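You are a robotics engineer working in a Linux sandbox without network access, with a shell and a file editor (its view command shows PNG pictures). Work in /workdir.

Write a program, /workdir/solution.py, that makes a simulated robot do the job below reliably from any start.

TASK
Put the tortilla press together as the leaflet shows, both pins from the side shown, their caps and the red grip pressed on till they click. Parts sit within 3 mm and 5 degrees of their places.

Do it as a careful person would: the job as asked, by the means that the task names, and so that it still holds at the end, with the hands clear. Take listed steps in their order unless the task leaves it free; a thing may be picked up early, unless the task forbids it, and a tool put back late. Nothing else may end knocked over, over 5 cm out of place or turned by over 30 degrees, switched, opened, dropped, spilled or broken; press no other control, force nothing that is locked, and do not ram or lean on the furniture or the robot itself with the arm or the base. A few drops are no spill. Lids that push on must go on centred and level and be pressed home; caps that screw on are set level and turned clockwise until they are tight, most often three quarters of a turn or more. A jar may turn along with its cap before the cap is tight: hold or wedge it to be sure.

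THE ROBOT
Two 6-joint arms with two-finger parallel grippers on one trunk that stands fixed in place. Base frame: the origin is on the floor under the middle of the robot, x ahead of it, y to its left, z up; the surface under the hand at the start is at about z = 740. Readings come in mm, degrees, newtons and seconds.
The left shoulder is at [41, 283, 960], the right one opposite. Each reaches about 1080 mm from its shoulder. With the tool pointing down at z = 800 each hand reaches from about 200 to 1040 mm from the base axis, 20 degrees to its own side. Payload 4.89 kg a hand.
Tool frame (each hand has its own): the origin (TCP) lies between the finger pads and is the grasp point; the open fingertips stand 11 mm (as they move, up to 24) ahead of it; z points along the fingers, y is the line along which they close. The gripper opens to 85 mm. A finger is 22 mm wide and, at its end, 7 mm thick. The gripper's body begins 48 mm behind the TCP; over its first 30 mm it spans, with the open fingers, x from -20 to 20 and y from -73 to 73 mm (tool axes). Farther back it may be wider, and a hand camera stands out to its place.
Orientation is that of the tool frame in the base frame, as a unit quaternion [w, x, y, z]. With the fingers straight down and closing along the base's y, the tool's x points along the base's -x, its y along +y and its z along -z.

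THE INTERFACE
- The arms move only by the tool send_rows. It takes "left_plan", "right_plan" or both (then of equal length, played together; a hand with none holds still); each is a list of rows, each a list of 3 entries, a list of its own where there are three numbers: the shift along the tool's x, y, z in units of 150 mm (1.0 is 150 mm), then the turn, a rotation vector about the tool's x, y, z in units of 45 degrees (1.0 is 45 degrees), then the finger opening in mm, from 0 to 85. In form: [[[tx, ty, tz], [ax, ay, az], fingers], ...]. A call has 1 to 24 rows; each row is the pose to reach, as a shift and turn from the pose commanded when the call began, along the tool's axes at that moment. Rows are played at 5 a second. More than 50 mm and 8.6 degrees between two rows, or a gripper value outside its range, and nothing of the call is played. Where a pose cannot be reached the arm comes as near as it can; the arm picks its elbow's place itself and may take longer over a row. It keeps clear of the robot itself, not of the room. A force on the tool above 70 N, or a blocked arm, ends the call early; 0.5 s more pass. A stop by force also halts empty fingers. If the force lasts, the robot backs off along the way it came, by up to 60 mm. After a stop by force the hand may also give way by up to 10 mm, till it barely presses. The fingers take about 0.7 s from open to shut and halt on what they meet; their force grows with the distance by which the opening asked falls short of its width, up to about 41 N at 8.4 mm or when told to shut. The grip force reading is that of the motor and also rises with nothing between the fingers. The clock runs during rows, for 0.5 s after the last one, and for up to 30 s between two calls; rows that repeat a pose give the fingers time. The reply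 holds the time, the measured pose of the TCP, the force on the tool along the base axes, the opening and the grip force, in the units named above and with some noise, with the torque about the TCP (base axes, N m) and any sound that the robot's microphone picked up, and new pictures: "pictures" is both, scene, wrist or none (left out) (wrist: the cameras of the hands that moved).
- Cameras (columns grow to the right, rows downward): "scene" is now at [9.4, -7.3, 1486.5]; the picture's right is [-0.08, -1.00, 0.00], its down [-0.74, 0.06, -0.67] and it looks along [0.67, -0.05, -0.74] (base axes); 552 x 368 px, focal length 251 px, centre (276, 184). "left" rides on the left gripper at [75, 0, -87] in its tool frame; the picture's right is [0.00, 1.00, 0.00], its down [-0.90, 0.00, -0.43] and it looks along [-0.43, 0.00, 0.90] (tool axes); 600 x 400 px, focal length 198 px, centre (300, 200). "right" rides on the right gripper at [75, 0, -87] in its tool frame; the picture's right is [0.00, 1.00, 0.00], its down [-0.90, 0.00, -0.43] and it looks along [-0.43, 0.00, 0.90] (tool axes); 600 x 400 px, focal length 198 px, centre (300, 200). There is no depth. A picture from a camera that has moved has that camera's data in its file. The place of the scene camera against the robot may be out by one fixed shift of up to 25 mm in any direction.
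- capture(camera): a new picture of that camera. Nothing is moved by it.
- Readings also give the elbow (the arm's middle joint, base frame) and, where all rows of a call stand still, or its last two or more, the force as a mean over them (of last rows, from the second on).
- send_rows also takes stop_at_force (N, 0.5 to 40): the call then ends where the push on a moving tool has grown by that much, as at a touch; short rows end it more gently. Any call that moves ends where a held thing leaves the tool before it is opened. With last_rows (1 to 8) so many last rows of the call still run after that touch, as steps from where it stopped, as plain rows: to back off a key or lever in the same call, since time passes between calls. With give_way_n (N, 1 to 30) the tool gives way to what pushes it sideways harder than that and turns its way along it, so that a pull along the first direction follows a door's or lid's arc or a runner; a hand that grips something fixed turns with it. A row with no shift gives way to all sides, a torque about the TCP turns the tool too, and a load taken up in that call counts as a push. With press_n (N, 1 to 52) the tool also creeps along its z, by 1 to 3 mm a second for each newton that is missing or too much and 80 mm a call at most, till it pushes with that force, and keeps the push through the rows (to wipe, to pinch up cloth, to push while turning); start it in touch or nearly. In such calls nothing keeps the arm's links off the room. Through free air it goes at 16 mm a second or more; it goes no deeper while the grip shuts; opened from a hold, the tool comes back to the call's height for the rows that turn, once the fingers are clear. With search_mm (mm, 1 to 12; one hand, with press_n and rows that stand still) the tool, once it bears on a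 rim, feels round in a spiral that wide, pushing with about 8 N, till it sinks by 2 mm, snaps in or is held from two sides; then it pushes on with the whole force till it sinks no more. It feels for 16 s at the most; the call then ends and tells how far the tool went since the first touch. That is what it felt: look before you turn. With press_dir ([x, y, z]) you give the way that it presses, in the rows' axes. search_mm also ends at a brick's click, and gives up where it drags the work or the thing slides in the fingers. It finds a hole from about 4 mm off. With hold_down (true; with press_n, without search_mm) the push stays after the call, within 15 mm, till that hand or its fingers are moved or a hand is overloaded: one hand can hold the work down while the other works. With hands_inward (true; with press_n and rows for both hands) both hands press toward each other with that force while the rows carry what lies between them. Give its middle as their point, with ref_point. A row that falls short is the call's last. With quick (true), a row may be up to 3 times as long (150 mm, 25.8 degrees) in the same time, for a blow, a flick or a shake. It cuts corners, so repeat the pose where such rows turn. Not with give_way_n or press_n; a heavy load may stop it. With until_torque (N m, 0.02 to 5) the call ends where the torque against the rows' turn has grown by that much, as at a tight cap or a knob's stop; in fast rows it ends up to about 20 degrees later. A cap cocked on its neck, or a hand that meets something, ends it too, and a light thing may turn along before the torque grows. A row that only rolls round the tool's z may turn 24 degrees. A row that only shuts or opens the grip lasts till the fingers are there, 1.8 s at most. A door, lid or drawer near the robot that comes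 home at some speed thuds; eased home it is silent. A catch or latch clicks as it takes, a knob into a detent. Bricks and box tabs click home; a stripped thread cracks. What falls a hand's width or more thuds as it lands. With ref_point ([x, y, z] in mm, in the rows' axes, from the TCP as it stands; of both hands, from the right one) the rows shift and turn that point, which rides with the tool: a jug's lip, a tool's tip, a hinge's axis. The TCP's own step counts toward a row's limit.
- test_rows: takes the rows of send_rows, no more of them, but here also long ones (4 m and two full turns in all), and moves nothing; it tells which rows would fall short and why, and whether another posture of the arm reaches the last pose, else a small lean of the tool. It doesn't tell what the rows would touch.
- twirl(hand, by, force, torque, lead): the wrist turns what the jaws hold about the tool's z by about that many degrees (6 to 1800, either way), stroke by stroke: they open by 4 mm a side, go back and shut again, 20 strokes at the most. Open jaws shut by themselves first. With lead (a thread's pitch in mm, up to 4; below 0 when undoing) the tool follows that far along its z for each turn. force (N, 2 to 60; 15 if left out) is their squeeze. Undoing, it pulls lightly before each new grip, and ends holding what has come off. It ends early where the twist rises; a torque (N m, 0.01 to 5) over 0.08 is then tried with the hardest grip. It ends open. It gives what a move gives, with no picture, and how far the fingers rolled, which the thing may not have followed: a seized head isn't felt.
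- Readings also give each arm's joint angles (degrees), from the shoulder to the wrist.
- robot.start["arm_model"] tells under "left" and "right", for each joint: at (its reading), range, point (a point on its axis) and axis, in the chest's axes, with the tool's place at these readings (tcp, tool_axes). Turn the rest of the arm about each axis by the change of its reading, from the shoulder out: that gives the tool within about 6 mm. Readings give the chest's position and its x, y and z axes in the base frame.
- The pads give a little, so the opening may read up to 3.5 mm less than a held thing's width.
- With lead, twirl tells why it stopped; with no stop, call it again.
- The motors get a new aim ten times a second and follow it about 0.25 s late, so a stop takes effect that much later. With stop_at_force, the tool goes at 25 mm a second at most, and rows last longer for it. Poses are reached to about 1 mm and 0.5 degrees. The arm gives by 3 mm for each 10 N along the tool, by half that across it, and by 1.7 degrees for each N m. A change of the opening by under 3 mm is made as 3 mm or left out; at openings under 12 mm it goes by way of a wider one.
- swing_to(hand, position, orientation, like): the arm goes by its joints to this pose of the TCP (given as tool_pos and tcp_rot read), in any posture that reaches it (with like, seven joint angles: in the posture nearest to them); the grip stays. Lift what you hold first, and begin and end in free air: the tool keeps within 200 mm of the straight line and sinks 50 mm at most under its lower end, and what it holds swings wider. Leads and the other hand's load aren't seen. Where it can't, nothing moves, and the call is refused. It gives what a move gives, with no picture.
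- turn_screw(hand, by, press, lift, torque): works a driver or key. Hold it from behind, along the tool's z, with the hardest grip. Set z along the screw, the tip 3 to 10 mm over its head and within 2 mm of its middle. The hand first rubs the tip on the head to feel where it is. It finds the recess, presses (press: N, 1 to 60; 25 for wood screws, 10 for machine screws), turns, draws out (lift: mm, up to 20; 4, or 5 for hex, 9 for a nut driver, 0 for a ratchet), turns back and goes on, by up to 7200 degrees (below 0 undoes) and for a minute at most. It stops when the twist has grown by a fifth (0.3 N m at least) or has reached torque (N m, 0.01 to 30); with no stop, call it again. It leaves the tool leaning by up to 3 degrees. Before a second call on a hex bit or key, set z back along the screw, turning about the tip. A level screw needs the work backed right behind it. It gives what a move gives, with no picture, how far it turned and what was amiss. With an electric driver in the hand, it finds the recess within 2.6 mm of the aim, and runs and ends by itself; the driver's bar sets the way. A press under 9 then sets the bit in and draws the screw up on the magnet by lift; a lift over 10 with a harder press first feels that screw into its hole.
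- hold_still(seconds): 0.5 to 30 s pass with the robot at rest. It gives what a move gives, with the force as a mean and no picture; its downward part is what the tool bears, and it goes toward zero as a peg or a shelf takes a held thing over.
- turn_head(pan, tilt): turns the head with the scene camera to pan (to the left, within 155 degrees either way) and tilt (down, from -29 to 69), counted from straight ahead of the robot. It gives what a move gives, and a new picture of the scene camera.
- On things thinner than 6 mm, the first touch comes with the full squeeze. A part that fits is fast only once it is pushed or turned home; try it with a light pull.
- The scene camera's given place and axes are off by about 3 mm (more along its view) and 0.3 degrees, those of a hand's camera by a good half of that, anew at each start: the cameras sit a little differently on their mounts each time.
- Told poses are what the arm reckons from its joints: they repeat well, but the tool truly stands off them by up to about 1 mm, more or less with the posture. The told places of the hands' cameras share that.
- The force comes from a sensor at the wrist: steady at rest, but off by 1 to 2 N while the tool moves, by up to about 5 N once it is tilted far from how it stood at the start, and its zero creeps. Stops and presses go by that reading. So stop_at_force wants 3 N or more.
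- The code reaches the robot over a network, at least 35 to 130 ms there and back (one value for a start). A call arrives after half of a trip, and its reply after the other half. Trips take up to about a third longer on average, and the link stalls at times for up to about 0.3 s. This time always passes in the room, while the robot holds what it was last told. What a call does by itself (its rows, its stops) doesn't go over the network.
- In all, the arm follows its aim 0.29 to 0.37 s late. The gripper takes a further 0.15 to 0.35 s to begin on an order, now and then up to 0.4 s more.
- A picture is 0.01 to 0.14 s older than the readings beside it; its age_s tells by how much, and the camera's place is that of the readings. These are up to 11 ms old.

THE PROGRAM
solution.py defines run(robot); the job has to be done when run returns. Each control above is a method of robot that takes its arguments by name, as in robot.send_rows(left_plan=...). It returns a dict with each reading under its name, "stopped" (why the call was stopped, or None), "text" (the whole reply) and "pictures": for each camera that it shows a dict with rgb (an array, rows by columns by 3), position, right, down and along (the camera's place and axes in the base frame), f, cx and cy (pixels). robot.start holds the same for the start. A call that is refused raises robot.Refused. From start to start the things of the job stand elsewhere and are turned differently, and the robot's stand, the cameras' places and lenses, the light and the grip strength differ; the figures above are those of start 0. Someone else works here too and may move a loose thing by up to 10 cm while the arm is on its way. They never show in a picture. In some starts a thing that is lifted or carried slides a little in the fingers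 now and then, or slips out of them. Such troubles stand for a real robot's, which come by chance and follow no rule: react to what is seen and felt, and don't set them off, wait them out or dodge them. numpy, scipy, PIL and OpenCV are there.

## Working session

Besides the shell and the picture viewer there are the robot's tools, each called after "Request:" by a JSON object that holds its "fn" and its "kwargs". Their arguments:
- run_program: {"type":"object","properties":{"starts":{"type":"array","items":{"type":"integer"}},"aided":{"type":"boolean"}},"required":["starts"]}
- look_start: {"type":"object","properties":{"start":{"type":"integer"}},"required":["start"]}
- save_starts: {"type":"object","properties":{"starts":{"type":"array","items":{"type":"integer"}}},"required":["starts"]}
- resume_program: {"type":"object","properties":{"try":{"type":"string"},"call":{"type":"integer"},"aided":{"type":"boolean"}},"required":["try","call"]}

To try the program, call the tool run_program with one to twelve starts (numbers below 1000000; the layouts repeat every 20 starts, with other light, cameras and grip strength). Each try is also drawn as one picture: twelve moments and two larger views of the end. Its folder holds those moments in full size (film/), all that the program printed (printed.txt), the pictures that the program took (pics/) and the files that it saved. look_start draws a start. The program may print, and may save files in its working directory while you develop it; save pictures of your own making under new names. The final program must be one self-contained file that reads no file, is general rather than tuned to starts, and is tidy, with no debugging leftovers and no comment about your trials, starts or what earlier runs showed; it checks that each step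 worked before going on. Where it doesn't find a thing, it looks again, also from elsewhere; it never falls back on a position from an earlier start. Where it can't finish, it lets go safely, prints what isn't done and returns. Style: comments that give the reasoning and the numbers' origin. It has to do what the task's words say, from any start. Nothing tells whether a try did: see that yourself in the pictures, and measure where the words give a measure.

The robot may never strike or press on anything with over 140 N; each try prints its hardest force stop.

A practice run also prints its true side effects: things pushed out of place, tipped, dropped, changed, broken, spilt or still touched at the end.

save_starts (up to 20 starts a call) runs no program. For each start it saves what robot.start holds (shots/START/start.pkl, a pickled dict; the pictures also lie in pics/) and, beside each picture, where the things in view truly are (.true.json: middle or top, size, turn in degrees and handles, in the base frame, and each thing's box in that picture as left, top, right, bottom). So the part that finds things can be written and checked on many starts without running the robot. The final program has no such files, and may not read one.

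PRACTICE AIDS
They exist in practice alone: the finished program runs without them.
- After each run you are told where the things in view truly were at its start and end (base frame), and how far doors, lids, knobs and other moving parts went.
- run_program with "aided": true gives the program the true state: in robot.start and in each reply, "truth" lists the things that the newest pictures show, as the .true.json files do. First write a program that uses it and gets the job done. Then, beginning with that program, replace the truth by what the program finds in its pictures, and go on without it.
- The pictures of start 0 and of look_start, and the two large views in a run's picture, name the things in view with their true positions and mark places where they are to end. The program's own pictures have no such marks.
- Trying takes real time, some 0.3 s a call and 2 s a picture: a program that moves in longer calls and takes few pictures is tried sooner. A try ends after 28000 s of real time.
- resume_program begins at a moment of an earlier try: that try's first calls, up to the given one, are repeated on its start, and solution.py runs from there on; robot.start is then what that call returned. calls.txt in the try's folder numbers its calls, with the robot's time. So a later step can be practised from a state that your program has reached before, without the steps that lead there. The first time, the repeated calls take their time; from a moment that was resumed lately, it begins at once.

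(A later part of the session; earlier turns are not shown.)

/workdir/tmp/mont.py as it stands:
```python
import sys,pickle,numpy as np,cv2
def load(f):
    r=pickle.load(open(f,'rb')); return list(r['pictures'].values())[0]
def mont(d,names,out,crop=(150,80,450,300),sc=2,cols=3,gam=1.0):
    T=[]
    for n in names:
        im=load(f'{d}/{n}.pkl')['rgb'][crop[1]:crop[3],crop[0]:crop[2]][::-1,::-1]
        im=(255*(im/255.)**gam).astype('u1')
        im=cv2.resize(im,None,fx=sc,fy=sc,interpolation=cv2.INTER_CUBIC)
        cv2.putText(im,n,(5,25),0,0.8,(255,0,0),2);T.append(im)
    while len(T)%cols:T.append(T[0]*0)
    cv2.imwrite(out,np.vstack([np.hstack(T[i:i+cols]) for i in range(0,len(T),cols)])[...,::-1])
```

View /workdir/tmp/a.png

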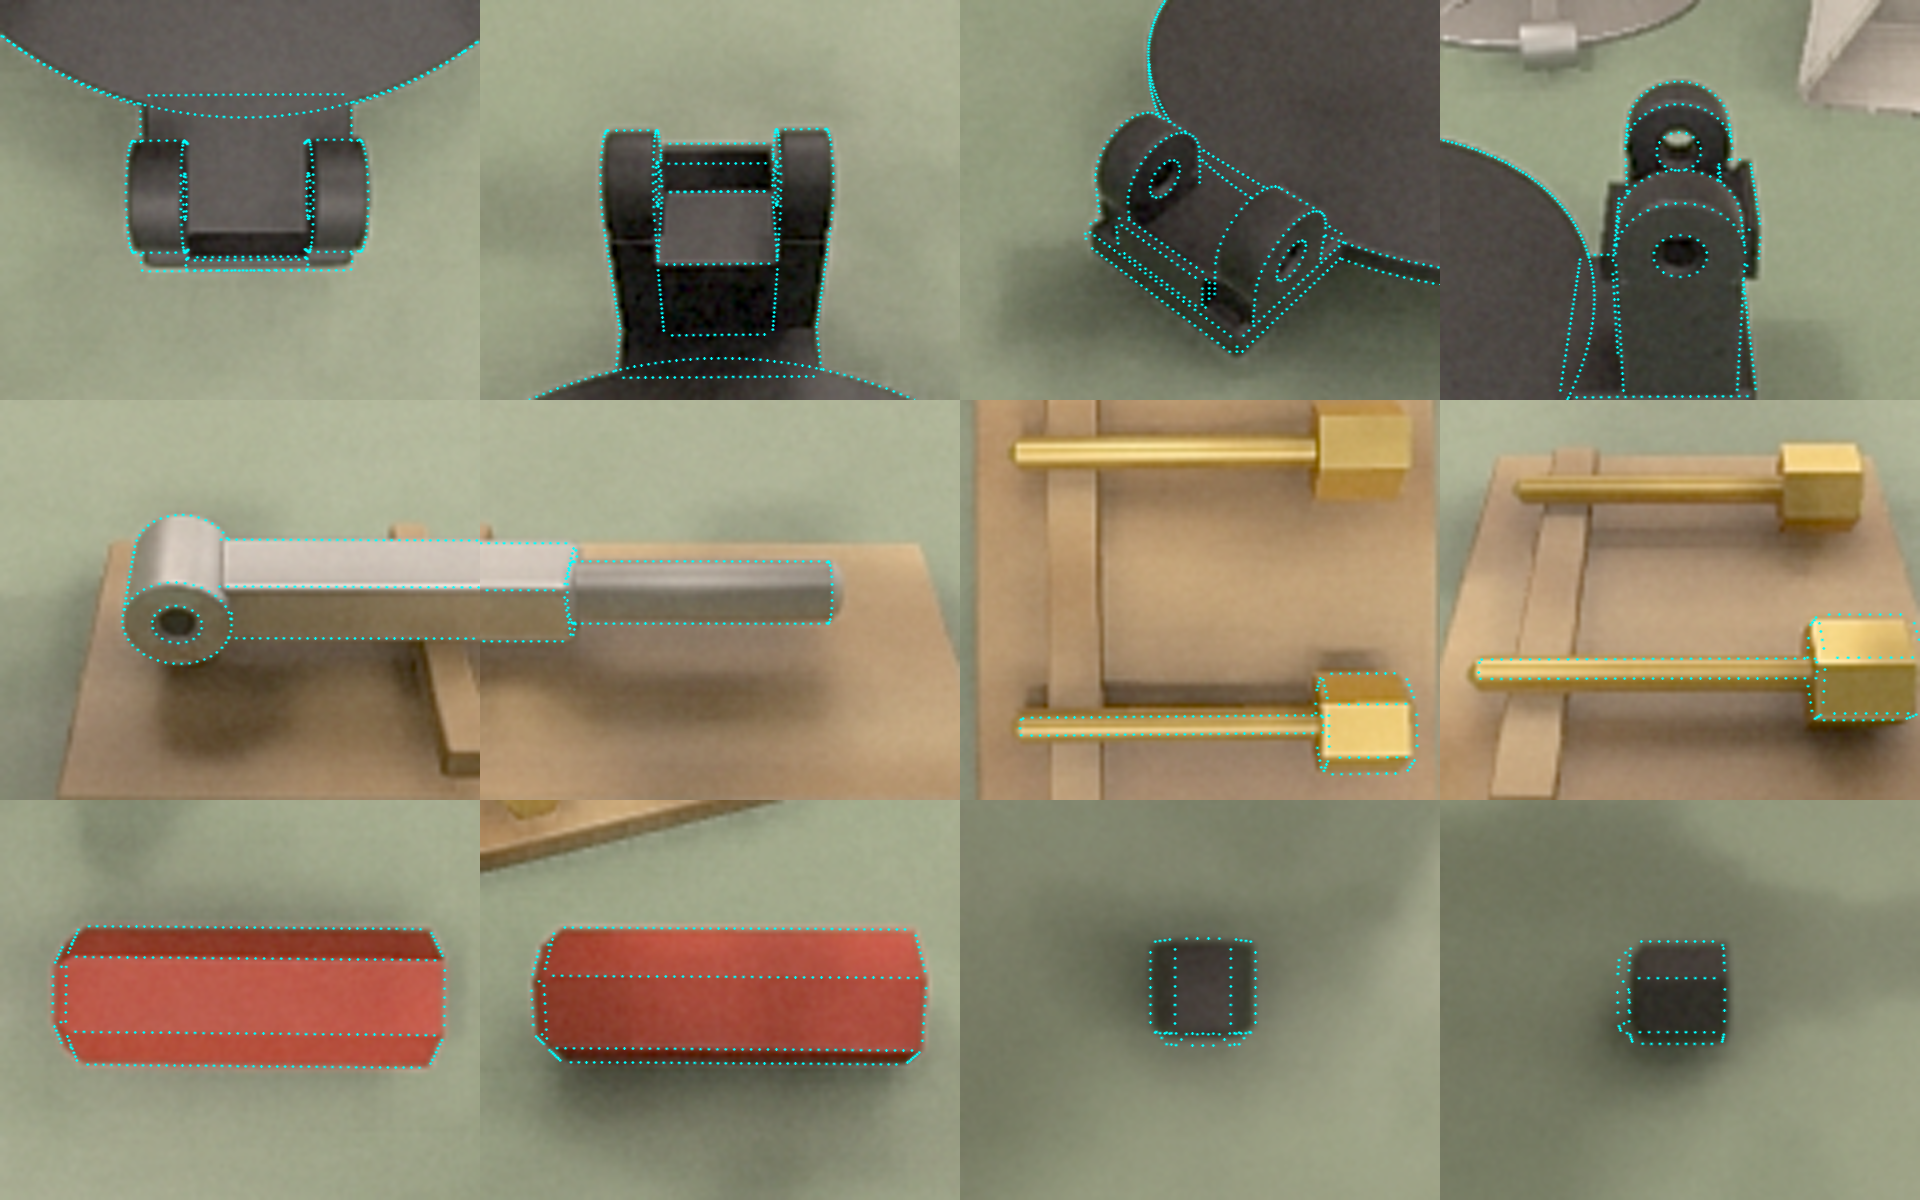

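View /workdir/tmp/b.png

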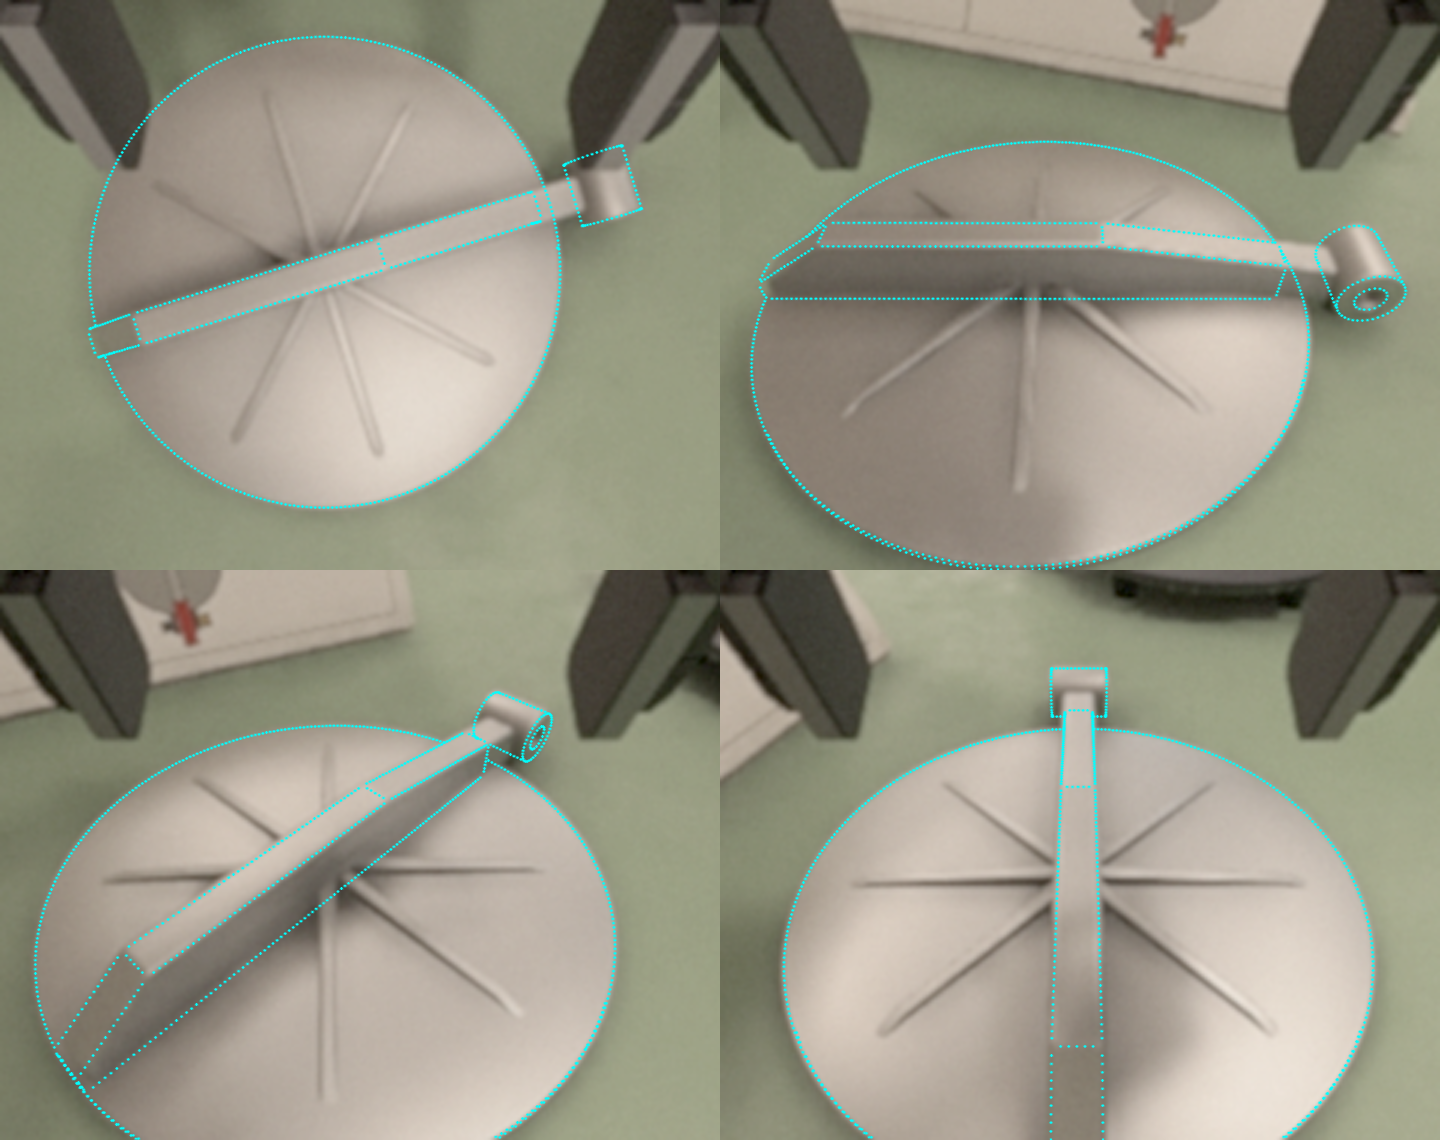

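```bash
cd /workdir; cat > dev/mot0.py <<'EOF'
import numpy as np, pickle
from scipy.spatial.transform import Rotation as Rot
np.set_printoptions(precision=2,suppress=True,linewidth=160)
def unit(v): v=np.asarray(v,float); return v/np.linalg.norm(v,axis=-1,keepdims=True)
def rot(axis,deg): return Rot.from_rotvec(unit(axis)*np.radians(deg)).as_matrix()
X,Y,Z=np.eye(3)
def pose(p=(0,0,0),R=np.eye(3)):
    T=np.eye(4);T[:3,:3]=R;T[:3,3]=p;return T
def app(T,P): return np.asarray(P,float)@T[:3,:3].T+T[:3,3]
inv=np.linalg.inv
def rv(R): return np.degrees(Rot.from_matrix(R[:3,:3]).as_rotvec())
def tool(p,head=180,lean=0):
    """tool x has this heading; lean>0: tool z leans toward the heading (camera goes up)"""
    return pose(p,rot(Z,head)@rot(Y,-lean)@np.diag([1.,-1,-1]))
def sh(T,d): T=T.copy();T[:3,3]+=d;return T
LOG=[]
class Hand:
    def __init__(s,robot,side):
        s.r=robot;s.side=side;s.read(robot.start);s.g=85;s.cmd=s.T
    def read(s,r):
        q=r[s.side+'_tcp_rot'];s.T=pose(r[s.side+'_tool_pos'],Rot.from_quat(q[1:]+q[:1]).as_matrix())
        s.F=np.array(r[s.side+'_ft_force']);s.M=np.array(r[s.side+'_torque']);s.gap=r[s.side+'_finger_gap'];s.gf=r[s.side+'_grip_force'];s.j=r[s.side+'_joint angles']
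    def path(s,Ts,step,rstep,T0):
        out=[];A=T0
        for B in Ts:
            w=rv(A[:3,:3].T@B[:3,:3]);d=B[:3,3]-A[:3,3]
            n=max(1,int(np.ceil(max(np.linalg.norm(d)/step,np.linalg.norm(w)/rstep))))
            out+=[pose(A[:3,3]+d*k/n,A[:3,:3]@Rot.from_rotvec(np.radians(w)*k/n).as_matrix()) for k in range(1,n+1)];A=B
        return out
    def rows(s,T0,Ts):
        return [[list((inv(T0)@T)[:3,3]/150),list(rv(inv(T0)@T)/45),float(s.g)] for T in Ts]
    def go(s,*Ts,g=None,step=40,rstep=8,hold=1,rel=False,tag=None,**kw):
        if g is not None:s.g=g
        T0=s.cmd if rel else s.T
        P=s.path(Ts or [T0],step,rstep,T0);P+=[P[-1]]*hold
        while P:
            ch,P=P[:24],P[24:]
            r=s.r.send_rows(**{s.side+'_plan':s.rows(T0,ch)},**kw);T0=s.cmd=ch[-1]
            for h in HANDS:h.read(r)
            if r['stopped']: s.cmd=s.T;break
        e=inv(s.cmd)@s.T
        extra=[l for l in r['text'].split('\n') if not l.startswith(('left_','right_','chest','head pan','clock')) and 'joints allow' not in l]
        if tag or r['stopped'] or extra: print(tag,s.side,'p',s.T[:3,3],'err',s.T[:3,3]-s.cmd[:3,3],rv(e),'F',s.F,'M',s.M,'gap',s.gap,s.gf,r['stopped'],extra)
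        s.last=r
        return r
    def grip(s,g,tag=None): return s.go(g=g,hold=5,rel=True,tag=tag)
    def snap(s,name,cam=None):
        r=s.r.capture(camera=cam or s.side);p=r['pictures'][cam or s.side];p['tool']=s.T;p['gap']=s.gap;p['truth']=r.get('truth')
        pickle.dump(r,open(name+'.pkl','wb'))
        if not cam:
            C=pose(p['position'],np.stack([p['right'],p['down'],p['along']],1));d=C[:3,3]-app(s.T,[75,0,-87])
            print('snap',name,'cam-nominal: base',d,'tool',s.T[:3,:3].T@d)
        return r
HANDS=[]
def hands(robot):
    HANDS[:]=[Hand(robot,'left'),Hand(robot,'right')];return HANDS
def both(TL,TR,step=40,rstep=8,hold=1,rel=True,tag=None,**kw):
    L,R=HANDS;T0=[h.cmd if rel else h.T for h in HANDS]
    P=[h.path([T],step,rstep,t0) for h,T,t0 in zip(HANDS,(TL,TR),T0)];n=max(map(len,P))+hold
    P=[p+[p[-1]]*(n-len(p)) for p in P]
    r=L.r.send_rows(left_plan=L.rows(T0[0],P[0]),right_plan=R.rows(T0[1],P[1]),**kw)
    for h,p in zip(HANDS,P): h.read(r);h.cmd=h.T if r['stopped'] else p[-1]
    extra=[l for l in r['text'].split('\n') if not l.startswith(('left_','right_','chest','head pan','clock')) and 'joints allow' not in l]
    print(tag,*[f'{h.side} p {h.T[:3,3]} err {h.T[:3,3]-h.cmd[:3,3]} F {h.F} M {h.M} gap {h.gap} |' for h in HANDS],r['stopped'],extra)
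    return r
EOF
cat dev/mot0.py > solution.py; cat >> solution.py <<'EOF'
def run(robot):
    L,R=hands(robot)
    L.snap('s0');R.snap('s1')
    L.go(tool([500,400,1000]));L.snap('s2')
    B=pose([722.5,-45,740],rot(Z,-82.6))
    G=B@tool([0,101,58],270,0)
    R.go(sh(G,[0,0,80]),g=70,tag='above');R.snap('a0')
    R.go(G,step=15,tag='at');R.snap('a1')
    R.grip(0,'grip');R.snap('a2')
    for k in range(4):
        R.go(sh(R.cmd,[0,0,4]),rel=True,step=4,hold=3,tag='lift');
    R.snap('a3');R.snap('a3s','scene')
    R.go(sh(R.cmd,[0,0,-16]),rel=True,step=4,hold=3,tag='lower')
    for k in range(4):
        R.go(sh(R.cmd,[-20,0,0]),rel=True,step=4,hold=0,tag='drag')
    C=R.cmd@inv(tool([0,101,58],270,0))
    for k in range(1,7):
        R.go(C@pose(R=rot(Z,-8*k))@tool([0,101,58],270,0),rel=True,step=6,hold=0,tag='turn')
    R.snap('a4')
    R.grip(70,'open')
    R.go(sh(R.T,[0,0,100]),tag='up');R.snap('a5')
    L.go(tool([500,200,900],0-60,45));L.snap('s3');L.snap('s3s','scene');R.snap('s4')
    R.go(tool([560,-150,900],90,45));R.snap('s5');L.snap('s6');L.snap('s6s','scene')
EOF
```

```text
(no output)
```

Request:
{"fn": "run_program", "kwargs": {"starts": [0], "aided": true}}

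```text
start 0: the program ran to its end; ended at 45 s after 39 calls; force stops 0; side effects: none; picture: runs/005_start0/film.png
truly, at the start (base frame, mm): press base middle [723.0, -45.0, 774.0], turned -83.0 degrees; press plate middle [723.0, 215.0, 753.0], turned 17.0 degrees; press lever middle [581.0, -316.0, 762.0], turned -19.0 degrees; hinge pin middle [788.0, -256.0, 755.0], turned -99.0 degrees; hinge pin middle [838.0, -263.0, 755.0], turned -99.0 degrees; lever grip middle [785.0, -377.0, 752.0], turned 147.0 degrees; pin cap middle [548.0, 320.0, 748.0], turned 114.0 degrees; pin cap middle [773.0, 411.0, 748.0], turned 65.0 degrees; narrow drying board middle [578.0, -323.0, 747.0], turned -109.0 degrees; pin rest middle [813.0, -259.0, 746.0], turned -99.0 degrees; instruction leaflet middle [961.0, 312.0, 873.0], turned -95.0 degrees
truly, at the end (base frame, mm): press base middle [643.0, -56.0, 774.0], turned -126.0 degrees; press plate middle [723.0, 215.0, 753.0], turned 17.0 degrees; press lever middle [581.0, -316.0, 762.0], turned -19.0 degrees; hinge pin middle [788.0, -256.0, 755.0], turned -99.0 degrees; hinge pin middle [838.0, -263.0, 755.0], turned -99.0 degrees; pin cap middle [548.0, 320.0, 748.0], turned 114.0 degrees; pin cap middle [773.0, 411.0, 748.0], turned 65.0 degrees; narrow drying board middle [578.0, -323.0, 747.0], turned -109.0 degrees; pin rest middle [813.0, -259.0, 746.0], turned -99.0 degrees
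0.06 -0.14 -0.03] gap 44.1 40.6 None []
lift right p [823.6 -31.7 810.7] err [ 0.94  0.29 -3.3 ] [ 0.04 -0.57 -0.17] F [ -2.7   0.  -10.5] M [ 0.01 -0.25 -0.03] gap 44.1 41.1 None []
snap a3 cam-nominal: base [ 1.01 -1.17  1.75] tool [-0.87 -1.29 -1.74]
lower right p [826.  -32.  798.5] err [ 3.34 -0.01  0.5 ] [-0.08 -0.46 -0.05] F [ 3.5 -0.1 -3.8] M [ 0.04 -0.13 -0.03] gap 44.1 41.0 None []
drag right p [806.5 -32.3 798.5] err [ 3.84 -0.31  0.5 ] [-0.05 -1.04 -0.4 ] F [ 5.7 -0.2 -6.7] M [ 0.17 -0.44  0.07] gap 44.1 40.3 None []
drag right p [787.  -32.6 798.6] err [ 4.34 -0.61  0.6 ] [-0.06 -0.92 -0.4 ] F [ 6.2  0.3 -5.7] M [ 0.01 -0.27  0.22] gap 44.1 40.9 None []
drag right p [767.5 -32.6 798.4] err [ 4.84 -0.61  0.4 ] [-0.06 -0.92 -0.4 ] F [ 6.3 -0.1 -6.1] M [-0.04  0.    0.24] gap 44.1 41.5 None []
drag right p [746.8 -31.9 798.3] err [4.14 0.09 0.3 ] [ 0.06 -0.91 -0.51] F [ 5.2 -0.3 -5.5] M [ 0.1  -0.15  0.1 ] gap 44.1 41.4 None []
turn right p [745.3 -45.9 797.6] err [ 1.81  0.16 -0.4 ] [ 0.11 -0.34 -1.29] F [ 0.6 -0.6 -2.7] M [ 0.48 -0.23  0.46] gap 44.1 40.5 None []
turn right p [743.3 -61.  796.8] err [ 0.94 -0.9  -1.2 ] [ 0.09 -0.35 -0.92] F [-0.8  0.5 -2.7] M [-0.28  0.01  0.5 ] gap 44.5 41.1 None []
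turn right p [740.5 -74.6 796.4] err [ 1.21 -0.75 -1.6 ] [ 0.06 -0.36 -1.09] F [-0.7 -2.1 -4.3] M [ 0.09 -0.16  0.52] gap 44.9 40.6 None []
turn right p [735.  -87.6 796.4] err [ 0.67 -0.56 -1.6 ] [-0.05 -0.22 -1.28] F [-1.8 -0.2 -5.6] M [-0.17  0.25  0.51] gap 44.9 40.8 None []
turn right p [ 728.4 -100.1  796.3] err [ 0.81 -0.68 -1.7 ] [-0.06 -0.22 -1.28] F [-1.5 -0.9 -6.8] M [ 0.15 -0.08  0.6 ] gap 44.9 40.7 None []
turn right p [ 719.8 -111.8  796.5] err [ 0.61 -1.07 -1.5 ] [-0.01 -0.36 -1.19] F [-3.3 -2.4 -8. ] M [ 0.12 -0.19  0.64] gap 44.9 40.8 None []
snap a4 cam-nominal: base [ 0.88 -0.75  1.88] tool [-1.17 -0.02 -1.87]
open right p [ 719.7 -111.7  796.5] err [ 0.51 -0.97 -1.5 ] [-0.16 -0.43 -1.45] F [-0.2 -1.1 -0.9] M [ 0.16 -0.02  0.  ] gap 70.6 0.0 None []
up right p [ 720.7 -111.6  897.8] err [1.  0.1 1.3] [ 0.   -0.    1.09] F [-0.2  0.1 -1. ] M [-0.01 -0.02  0.  ] gap 70.6 0.1 None []
snap a5 cam-nominal: base [ 1.1  -0.79  1.47] tool [-1.36  0.11 -1.46]
snap s3 cam-nominal: base [ 0.05  0.15 -0.56] tool [-0.47 -0.11  0.32]
snap s4 cam-nominal: base [ 1.2  -0.69  1.67] tool [-1.37  0.26 -1.66]
snap s5 cam-nominal: base [ 0.9  -0.96  1.78] tool [ 0.6   0.9  -1.93]
snap s6 cam-nominal: base [-0.15 -0.05 -0.46] tool [-0.35  0.16  0.3 ]
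```

```bash
cd /workdir; head -14 runs/005_start0/printed.txt; cd tmp; python3 -c "
from mont import *
mont('../runs/005_start0',['a1','a2','a3','s4','s5','s6'],'a.png',crop=(0,0,600,400),sc=1,cols=3,gam=0.7)
"
```

```text
snap s0 cam-nominal: base [-0.7 -0.4 -0.6] tool [ 0.7 -0.4  0.6]
snap s1 cam-nominal: base [ 1.1 -0.8  1.7] tool [-1.1 -0.8 -1.7]
snap s2 cam-nominal: base [-0.03 -0.67 -0.65] tool [ 0.03 -0.67  0.65]
above right p [822.4 -32.4 878. ] err [-0.26 -0.41  0.  ] [-0.12  0.11  0.18] F [-0.6  0.   0. ] M [ 0.01 -0.09 -0.01] gap 70.6 0.1 None []
snap a0 cam-nominal: base [ 1.12 -0.71  1.66] tool [-1.02 -0.84 -1.66]
at right p [823.4 -32.2 798. ] err [ 0.74 -0.21  0.  ] [ 0.02 -0.34 -0.28] F [ 0.4  0.6 -0.4] M [-0.08  0.06  0.  ] gap 70.6 0.1 None []
snap a1 cam-nominal: base [ 1.05 -0.84  1.95] tool [-0.94 -0.97 -1.94]
grip right p [823.5 -32.1 798. ] err [ 0.84 -0.11  0.  ] [ 0.14 -0.34 -0.17] F [ 0.1 -0.3 -0.1] M [ 0.27  0.05 -0.14] gap 44.1 41.1 None []
snap a2 cam-nominal: base [ 1.08 -1.06  1.94] tool [-0.94 -1.2  -1.93]
lift right p [823.3 -32.1 798.6] err [ 0.64 -0.11 -3.4 ] [ 0.02 -0.34 -0.17] F [-0.7  0.6 -9.8] M [-0.07 -0.07 -0.02] gap 44.1 40.6 None []
lift right p [823.2 -32.3 802.4] err [ 0.54 -0.31 -3.6 ] [ 0.03 -0.46 -0.17] F [ -2.6  -0.5 -10.8] M [ 0.06 -0.15 -0.02] gap 44.1 41.0 None []
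lift right p [823.6 -31.7 807. ] err [ 0.94  0.29 -3.  ] [ 0.03 -0.46 -0.17] F [ -2.6  -0.3 -11.2] M [ 0.06 -0.14 -0.03] gap 44.1 40.6 None []
lift right p [823.6 -31.7 810.7] err [ 0.94  0.29 -3.3 ] [ 0.04 -0.57 -0.17] F [ -2.7   0.  -10.5] M [ 0.01 -0.25 -0.03] gap 44.1 41.1 None []
snap a3 cam-nominal: base [ 1.01 -1.17  1.75] tool [-0.87 -1.29 -1.74]
```

View /workdir/tmp/a.png

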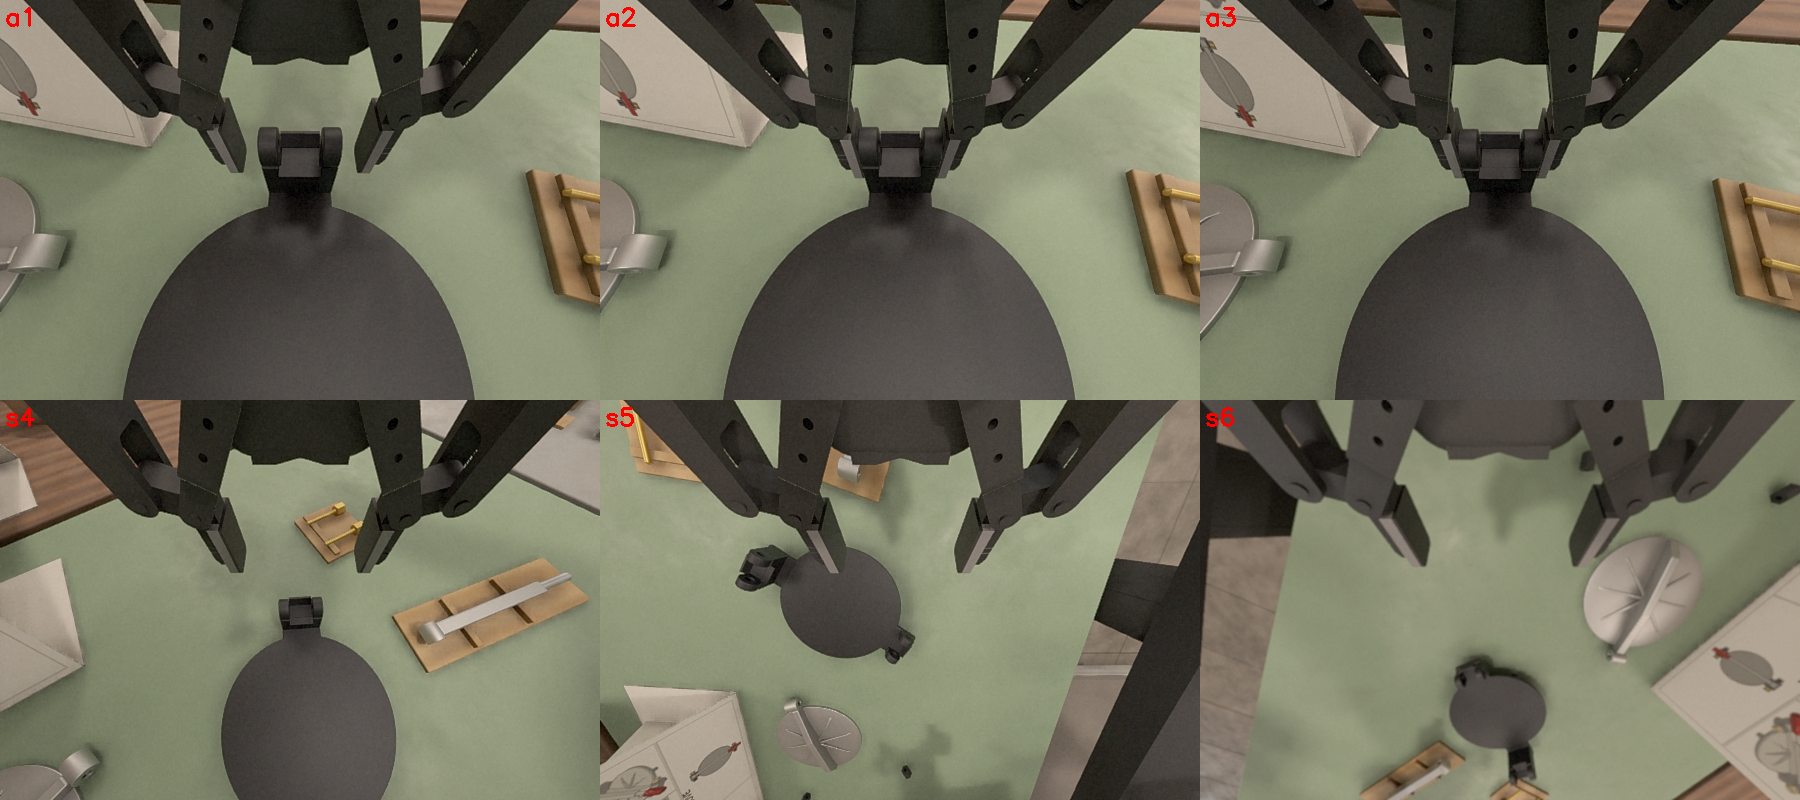

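```bash
cd /workdir; cat dev/mot0.py > solution.py; cat >> solution.py <<'EOF'
def fine(h,T,n=3,tag=None):
    for i in range(n):
        h.go(T,step=10,hold=2,tag=tag)
        if np.linalg.norm(h.T[:3,3]-T[:3,3])<.25 and np.linalg.norm(rv(inv(T)@h.T))<.2:break
def run(robot):
    L,R=hands(robot)
    B=pose([722.3,-45.1,740],rot(Z,-82.58))
    P=pose([719.0,227.6,740],rot(Z,17.03))
    print(robot.test_rows(left_plan=[[[-3,0,0],[0,0,0],85],[[0,0,0],[0,0,4.2],85]]))
    # plate
    g=tool([0,0,30],270,0)
    L.go(sh(P@g,[0,0,60]),g=50,tag='above');L.snap('p0')
    fine(L,sh(P@g,[0,0,20]),tag='fine')
    L.go(P@g,step=5,tag='at',stop_at_force=8);L.snap('p1')
    L.grip(0,'grip');L.snap('p2')
    L.go(sh(L.cmd,[0,0,70]),rel=True,step=10,hold=3,tag='lift');L.snap('p3')
    R.go(tool([600,-330,900],130,60));R.snap('r0')
    G=B@pose([0,0,23])@g
    L.go(sh(G,[0,0,45]),step=25,hold=2,tag='over');
    fine(L,sh(G,[0,0,25]),tag='fine');L.snap('p4');R.snap('r1')
    for k in range(5):
        L.go(sh(L.cmd,[0,0,-6]),rel=True,step=3,hold=2,tag='down');L.snap('p5%d'%k)
    R.snap('r2')
    L.grip(50,'open');L.go(sh(L.T,[0,0,80]),tag='up');L.snap('p6')
    L.go(tool([560,200,900],-90,45));R.snap('r3')
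    # pin
    N=pose([785.2,-275.4,755],rot(Z,-98.9))
    g=tool([8.5,0,0],180,45)@pose([0,0,-21])
    R.go(sh(N@g,[0,0,80]),g=40,tag='above');R.snap('n0')
    fine(R,sh(N@g,[0,0,20]),tag='fine');R.snap('n1')
    R.go(N@g,step=4,tag='at',stop_at_force=6);R.snap('n2')
    R.grip(0,'grip');R.snap('n3')
    R.go(sh(R.cmd,[0,0,60]),rel=True,step=10,hold=3,tag='lift');R.snap('n4')
    G=B@pose([22+55+8,-99,33])@g
    R.go(sh(G,[0,0,50]),tag='over');fine(R,G,tag='fine');R.snap('n5');L.snap('m0')
    L.go(tool([520,0,800],160+180,55));L.snap('m1')
    for k in range(10):
        R.go(sh(R.cmd,-B[:3,0]*(4 if k<4 else 8)),rel=True,step=2,hold=2,tag='in');
        if np.linalg.norm(R.F)>10:break
    R.snap('n6');L.snap('m2')
EOF
```

```text
(no output)
```

Request:
{"fn": "run_program", "kwargs": {"starts": [0], "aided": true}}

```text
start 0: the program ran to its end; ended at 86 s after 68 calls; force stops 0; side effects: tp pin0 is still touched; picture: runs/006_start0/film.png
truly, at the start (base frame, mm): press base middle [723.0, -45.0, 774.0], turned -83.0 degrees; press plate middle [723.0, 215.0, 753.0], turned 17.0 degrees; press lever middle [581.0, -316.0, 762.0], turned -19.0 degrees; hinge pin middle [788.0, -256.0, 755.0], turned -99.0 degrees; hinge pin middle [838.0, -263.0, 755.0], turned -99.0 degrees; lever grip middle [785.0, -377.0, 752.0], turned 147.0 degrees; pin cap middle [548.0, 320.0, 748.0], turned 114.0 degrees; pin cap middle [773.0, 411.0, 748.0], turned 65.0 degrees; narrow drying board middle [578.0, -323.0, 747.0], turned -109.0 degrees; pin rest middle [813.0, -259.0, 746.0], turned -99.0 degrees; instruction leaflet middle [961.0, 312.0, 873.0], turned -95.0 degrees
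truly, at the end (base frame, mm): press base middle [719.0, -21.0, 774.0], turned -102.0 degrees; press plate middle [706.0, -19.0, 776.0], turned -102.0 degrees; press lever middle [581.0, -316.0, 762.0], turned -19.0 degrees; hinge pin middle [626.0, -60.0, 772.0], turned -5.0 degrees; hinge pin middle [849.0, -264.0, 755.0], turned -95.0 degrees; narrow drying board middle [578.0, -323.0, 747.0], turned -109.0 degrees; pin rest middle [825.0, -260.0, 746.0], turned -99.0 degrees
  0.08] gap 18.7 40.8 None []
fine right p [ 638.1 -166.5  787.8] err [-0.02 -1.17 -0.05] [ 0.11 -0.25  0.19] F [0.3 1.  2.8] M [-0.4  -0.05  0.09] gap 18.7 40.9 None []
fine right p [ 638.2 -164.7  787.8] err [ 0.08  0.63 -0.05] [ 0.35  0.18 -0.25] F [-0.3  1.1  2.6] M [-0.38 -0.11  0.03] gap 18.7 40.6 None []
fine right p [ 638.1 -165.6  787.6] err [-0.02 -0.27 -0.25] [0.02 0.18 0.14] F [-0.4  0.8  2.5] M [-0.36 -0.12  0.01] gap 18.7 40.7 None []
snap n5 cam-nominal: base [ 1.05 -0.86  1.58] tool [ 0.42  0.93 -1.81]
snap m0 cam-nominal: base [-0.65  0.03 -0.8 ] tool [-0.59  0.65  0.55]
None left p [526.6  32.4 816.4] err [ 6.6 32.4 16.4] [-8.86 -1.66  7.56] F [-0.8 -0.9  0.1] M [ 0.01 -0.06  0.11] gap 50.3 0.1 None ['left hand out of reach, approached as far as the arm can: row 8 (row 8: joint 6 at its end (1 is at the shoulder); short by 12.0 mm and 4.0 degrees)']
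snap m1 cam-nominal: base [-0.61 -0.15 -1.14] tool [-1.17  0.46  0.32]
in right p [ 637.5 -161.7  787.4] err [-0.1  -0.34 -0.45] [0.02 0.18 0.14] F [-0.2  0.2  2.4] M [-0.27 -0.11  0.01] gap 18.7 41.0 None []
in right p [ 638.1 -160.2  788. ] err [ 1.01 -2.81  0.15] [ 0.1  -0.1   0.18] F [-0.5 -6.4  3.1] M [-0.53 -0.09  0.09] gap 18.7 40.6 None []
in right p [ 637.6 -156.1  788.2] err [ 1.03 -2.67  0.35] [-0.05 -0.11  0.12] F [ 0.5 -6.7  2.5] M [-0.38 -0.12 -0.02] gap 18.7 40.7 None []
in right p [ 636.8 -152.1  788.2] err [ 0.74 -2.64  0.35] [-0.1  -0.26  0.28] F [ 0.5 -5.8  2.9] M [-0.39 -0.13 -0.06] gap 18.7 40.6 None []
in right p [ 635.9 -144.3  788.5] err [ 0.88 -2.77  0.65] [-0.2  -0.37  0.33] F [ 0.9 -7.3  1.9] M [-0.27 -0.06  0.03] gap 18.3 40.9 None []
in right p [ 634.9 -136.2  788. ] err [ 0.91 -2.61  0.15] [-0.12 -0.44  0.36] F [ 0.1 -6.7  2.4] M [-0.38 -0.13 -0.02] gap 18.3 41.2 None []
in right p [ 634.  -128.   788.7] err [ 1.04 -2.34  0.85] [-0.14 -0.37  0.18] F [ 0.5 -5.7  2.5] M [-0.46 -0.06  0.08] gap 18.3 41.3 None []
in right p [ 632.8 -120.1  788.6] err [ 0.88 -2.37  0.75] [-0.09 -0.47  0.29] F [ 1.  -6.7  2.1] M [-0.41 -0.12 -0.02] gap 18.3 40.7 None []
in right p [ 632.2 -112.4  788.1] err [ 1.31 -2.6   0.25] [-0.14 -0.37  0.18] F [ 0.7 -6.3  2.6] M [-0.43 -0.06  0.08] gap 18.3 40.0 None []
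in right p [ 630.5 -104.8  788.1] err [ 0.64 -2.94  0.25] [-0.12 -0.44  0.36] F [ 0.1 -6.4  2.6] M [-0.46 -0.09  0.07] gap 18.3 40.6 None []
snap n6 cam-nominal: base [ 1.13 -1.19  1.49] tool [ 0.11  0.97 -1.99]
snap m2 cam-nominal: base [-0.67 -0.3  -1.03] tool [-1.07  0.62  0.28]
```

```bash
cd /workdir; grep -v '^snap' runs/006_start0/printed.txt | head -32 | cut -c1-330; cd tmp; python3 -c "
from mont import *
mont('../runs/006_start0',['p3','p4','p6','r3','n1','n3','n5','m1','m2'],'a.png',crop=(100,40,500,340),sc=1.5,cols=3,gam=0.7)
"
```

```text
{'stopped': None, 'text': 'left hand would fall short: row 1, 2 (row 1: joint 3 at its end (1 is at the shoulder); short by 157.0 mm and 0.0 degrees; another posture of the arm reaches the last pose)', 'left hand would fall short': 'row 1, 2 (row 1: joint 3 at its end (1 is at the shoulder); short by 157.0 mm and 0.0 degrees; an
above left p [718.7 227.7 829.4] err [-0.3  0.1 -0.6] [ 0.07  0.09 -0.06] F [-0.4  0.4  0.5] M [-0.05 -0.06  0.01] gap 50.3 0.0 None []
fine left p [719.1 227.7 790.7] err [0.1 0.1 0.7] [0.23 0.12 0.04] F [ 0.1 -0.2  0.4] M [0.01 0.04 0.  ] gap 50.3 0.0 None []
fine left p [719.1 227.7 790.7] err [0.1 0.1 0.7] [-0.32 -0.05  0.04] F [ 0.  -0.2  0.3] M [0.01 0.02 0.  ] gap 50.3 0.1 None []
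fine left p [719.1 227.6 789.4] err [ 0.1  0.  -0.6] [-0.32 -0.05  0.04] F [0.  0.5 0.1] M [-0.07  0.01  0.  ] gap 50.3 0.1 None []
at left p [719.5 227.5 770.1] err [ 0.5 -0.1  0.1] [0.23 0.12 0.04] F [0.  0.2 0.1] M [-0.03  0.   -0.01] gap 50.3 0.1 None []
grip left p [719.8 227.9 771. ] err [0.8 0.3 1. ] [ 0.18 -0.14 -0.06] F [0.9 0.5 4.2] M [0.08 0.05 0.04] gap 12.1 40.8 None []
lift left p [719.  227.3 839.7] err [ 0.  -0.3 -0.3] [ 0.18 -0.14  0.04] F [-0.2  0.  -4.2] M [ 0.03 -0.02 -0.02] gap 12.1 40.7 None []
over left p [722.5 -45.3 837.6] err [ 0.2 -0.2 -0.4] [ 0.14 -0.34 -0.38] F [-0.2  0.7 -4.1] M [-0.09 -0.03 -0.01] gap 12.1 41.0 None []
fine left p [721.7 -44.9 818.6] err [-0.6  0.2  0.6] [-0.01  0.11  0.08] F [-0.4  0.2 -3.6] M [-0.05 -0.06  0.02] gap 12.1 41.1 None []
fine left p [722.9 -45.  818.3] err [0.6 0.1 0.3] [-0.01  0.11  0.08] F [-0.3  0.4 -4. ] M [-0.05 -0.04  0.01] gap 12.1 41.4 None []
fine left p [721.9 -45.2 817.8] err [-0.4 -0.1 -0.2] [-0.01  0.11  0.08] F [ 0.   0.2 -3.4] M [-0.01 -0.01 -0.01] gap 12.1 41.1 None []
down left p [722.  -45.1 811.7] err [-0.3  0.  -0.3] [-0.01  0.11  0.08] F [-0.4 -0.4 -3.7] M [ 0.04 -0.04  0.  ] gap 12.1 40.9 None []
down left p [722.4 -45.2 805.5] err [ 0.1 -0.1 -0.5] [-0.01  0.11  0.08] F [-0.4  0.3 -3.4] M [-0.06 -0.06  0.02] gap 12.1 40.8 None []
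down left p [722.3 -45.2 799.7] err [ 0.  -0.1 -0.3] [-0.01  0.11  0.08] F [-0.3  0.1 -4. ] M [-0.04 -0.04 -0.02] gap 12.1 40.4 None []
down left p [722.6 -45.2 794. ] err [ 0.3 -0.1  0. ] [0.   0.   0.08] F [ 0.  -0.1 -3.6] M [ 0.02 -0.08 -0.01] gap 12.1 40.9 None []
down left p [722.8 -45.3 793.9] err [ 0.5 -0.2  5.9] [ 0.01 -0.11  0.08] F [0.6 0.9 7.7] M [ 0.05  0.04 -0.02] gap 12.1 40.5 None []
open left p [722.7 -45.3 793.9] err [ 0.4 -0.2  5.9] [ 0.01 -0.11  0.08] F [ 0.  -0.3  0.4] M [ 0.04  0.03 -0.01] gap 50.3 0.1 None []
up left p [722.1 -45.3 867.9] err [-0.6  0.  -6. ] [ 0.11  0.01 -0.  ] F [ 0.5 -0.1  0.3] M [ 0.03  0.07 -0.01] gap 50.3 0.0 None []
above right p [ 781.2 -298.7  851.1] err [-0.39 -0.23  1.25] [-0.16  0.05 -0.45] F [0.2 1.2 1.9] M [-0.27  0.02  0.03] gap 40.6 0.0 None []
fine right p [ 781.5 -297.6  789.2] err [-0.09  0.87 -0.65] [-0.    0.11  0.23] F [-0.3  0.5  3.3] M [-0.37  0.    0.  ] gap 40.6 0.0 None []
fine right p [ 782.6 -298.8  790.1] err [ 1.01 -0.33  0.25] [ 0.12  0.12 -0.06] F [0.2 1.  1.6] M [-0.24  0.02  0.03] gap 40.6 0.1 None []
fine right p [ 781.5 -298.9  790.4] err [-0.09 -0.43  0.55] [ 0.12  0.12 -0.06] F [0.2 1.1 2.2] M [-0.31  0.02  0.03] gap 40.6 0.0 None []
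at right p [ 780.9 -297.6  770.6] err [-0.69  0.87  0.75] [-0.22 -0.27  0.05] F [-0.6  2.   6.2] M [-0.29 -0.01  0.01] gap 40.6 0.1 None []
grip right p [ 781.1 -298.1  771.8] err [-0.49  0.37  1.95] [-0.28 -0.04  0.02] F [-1.3  1.1  9.5] M [-0.26  0.12  0.08] gap 18.7 40.6 None []
lift right p [ 780.8 -297.9  828.7] err [-0.79  0.57 -1.15] [-0.29 -0.19  0.02] F [1.  1.1 1.6] M [-0.3   0.11  0.12] gap 18.7 40.5 None []
over right p [ 637.9 -164.7  838.9] err [-0.22  0.63  1.05] [-0.13  0.17  0.08] F [0.3 1.2 2. ] M [-0.34 -0.05  0.08] gap 18.7 40.8 None []
fine right p [ 638.1 -166.5  787.8] err [-0.02 -1.17 -0.05] [ 0.11 -0.25  0.19] F [0.3 1.  2.8] M [-0.4  -0.05  0.09] gap 18.7 40.9 None []
fine right p [ 638.2 -164.7  787.8] err [ 0.08  0.63 -0.05] [ 0.35  0.18 -0.25] F [-0.3  1.1  2.6] M [-0.38 -0.11  0.03] gap 18.7 40.6 None []
fine right p [ 638.1 -165.6  787.6] err [-0.02 -0.27 -0.25] [0.02 0.18 0.14] F [-0.4  0.8  2.5] M [-0.36 -0.12  0.01] gap 18.7 40.7 None []
None left p [526.6  32.4 816.4] err [ 6.6 32.4 16.4] [-8.86 -1.66  7.56] F [-0.8 -0.9  0.1] M [ 0.01 -0.06  0.11] gap 50.3 0.1 None ['left hand out of reach, approached as far as the arm can: row 8 (row 8: joint 6 at its end (1 is at the shoulder); short by 12.0 mm and 4.0 degrees)']
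in right p [ 637.5 -161.7  787.4] err [-0.1  -0.34 -0.45] [0.02 0.18 0.14] F [-0.2  0.2  2.4] M [-0.27 -0.11  0.01] gap 18.7 41.0 None []
```

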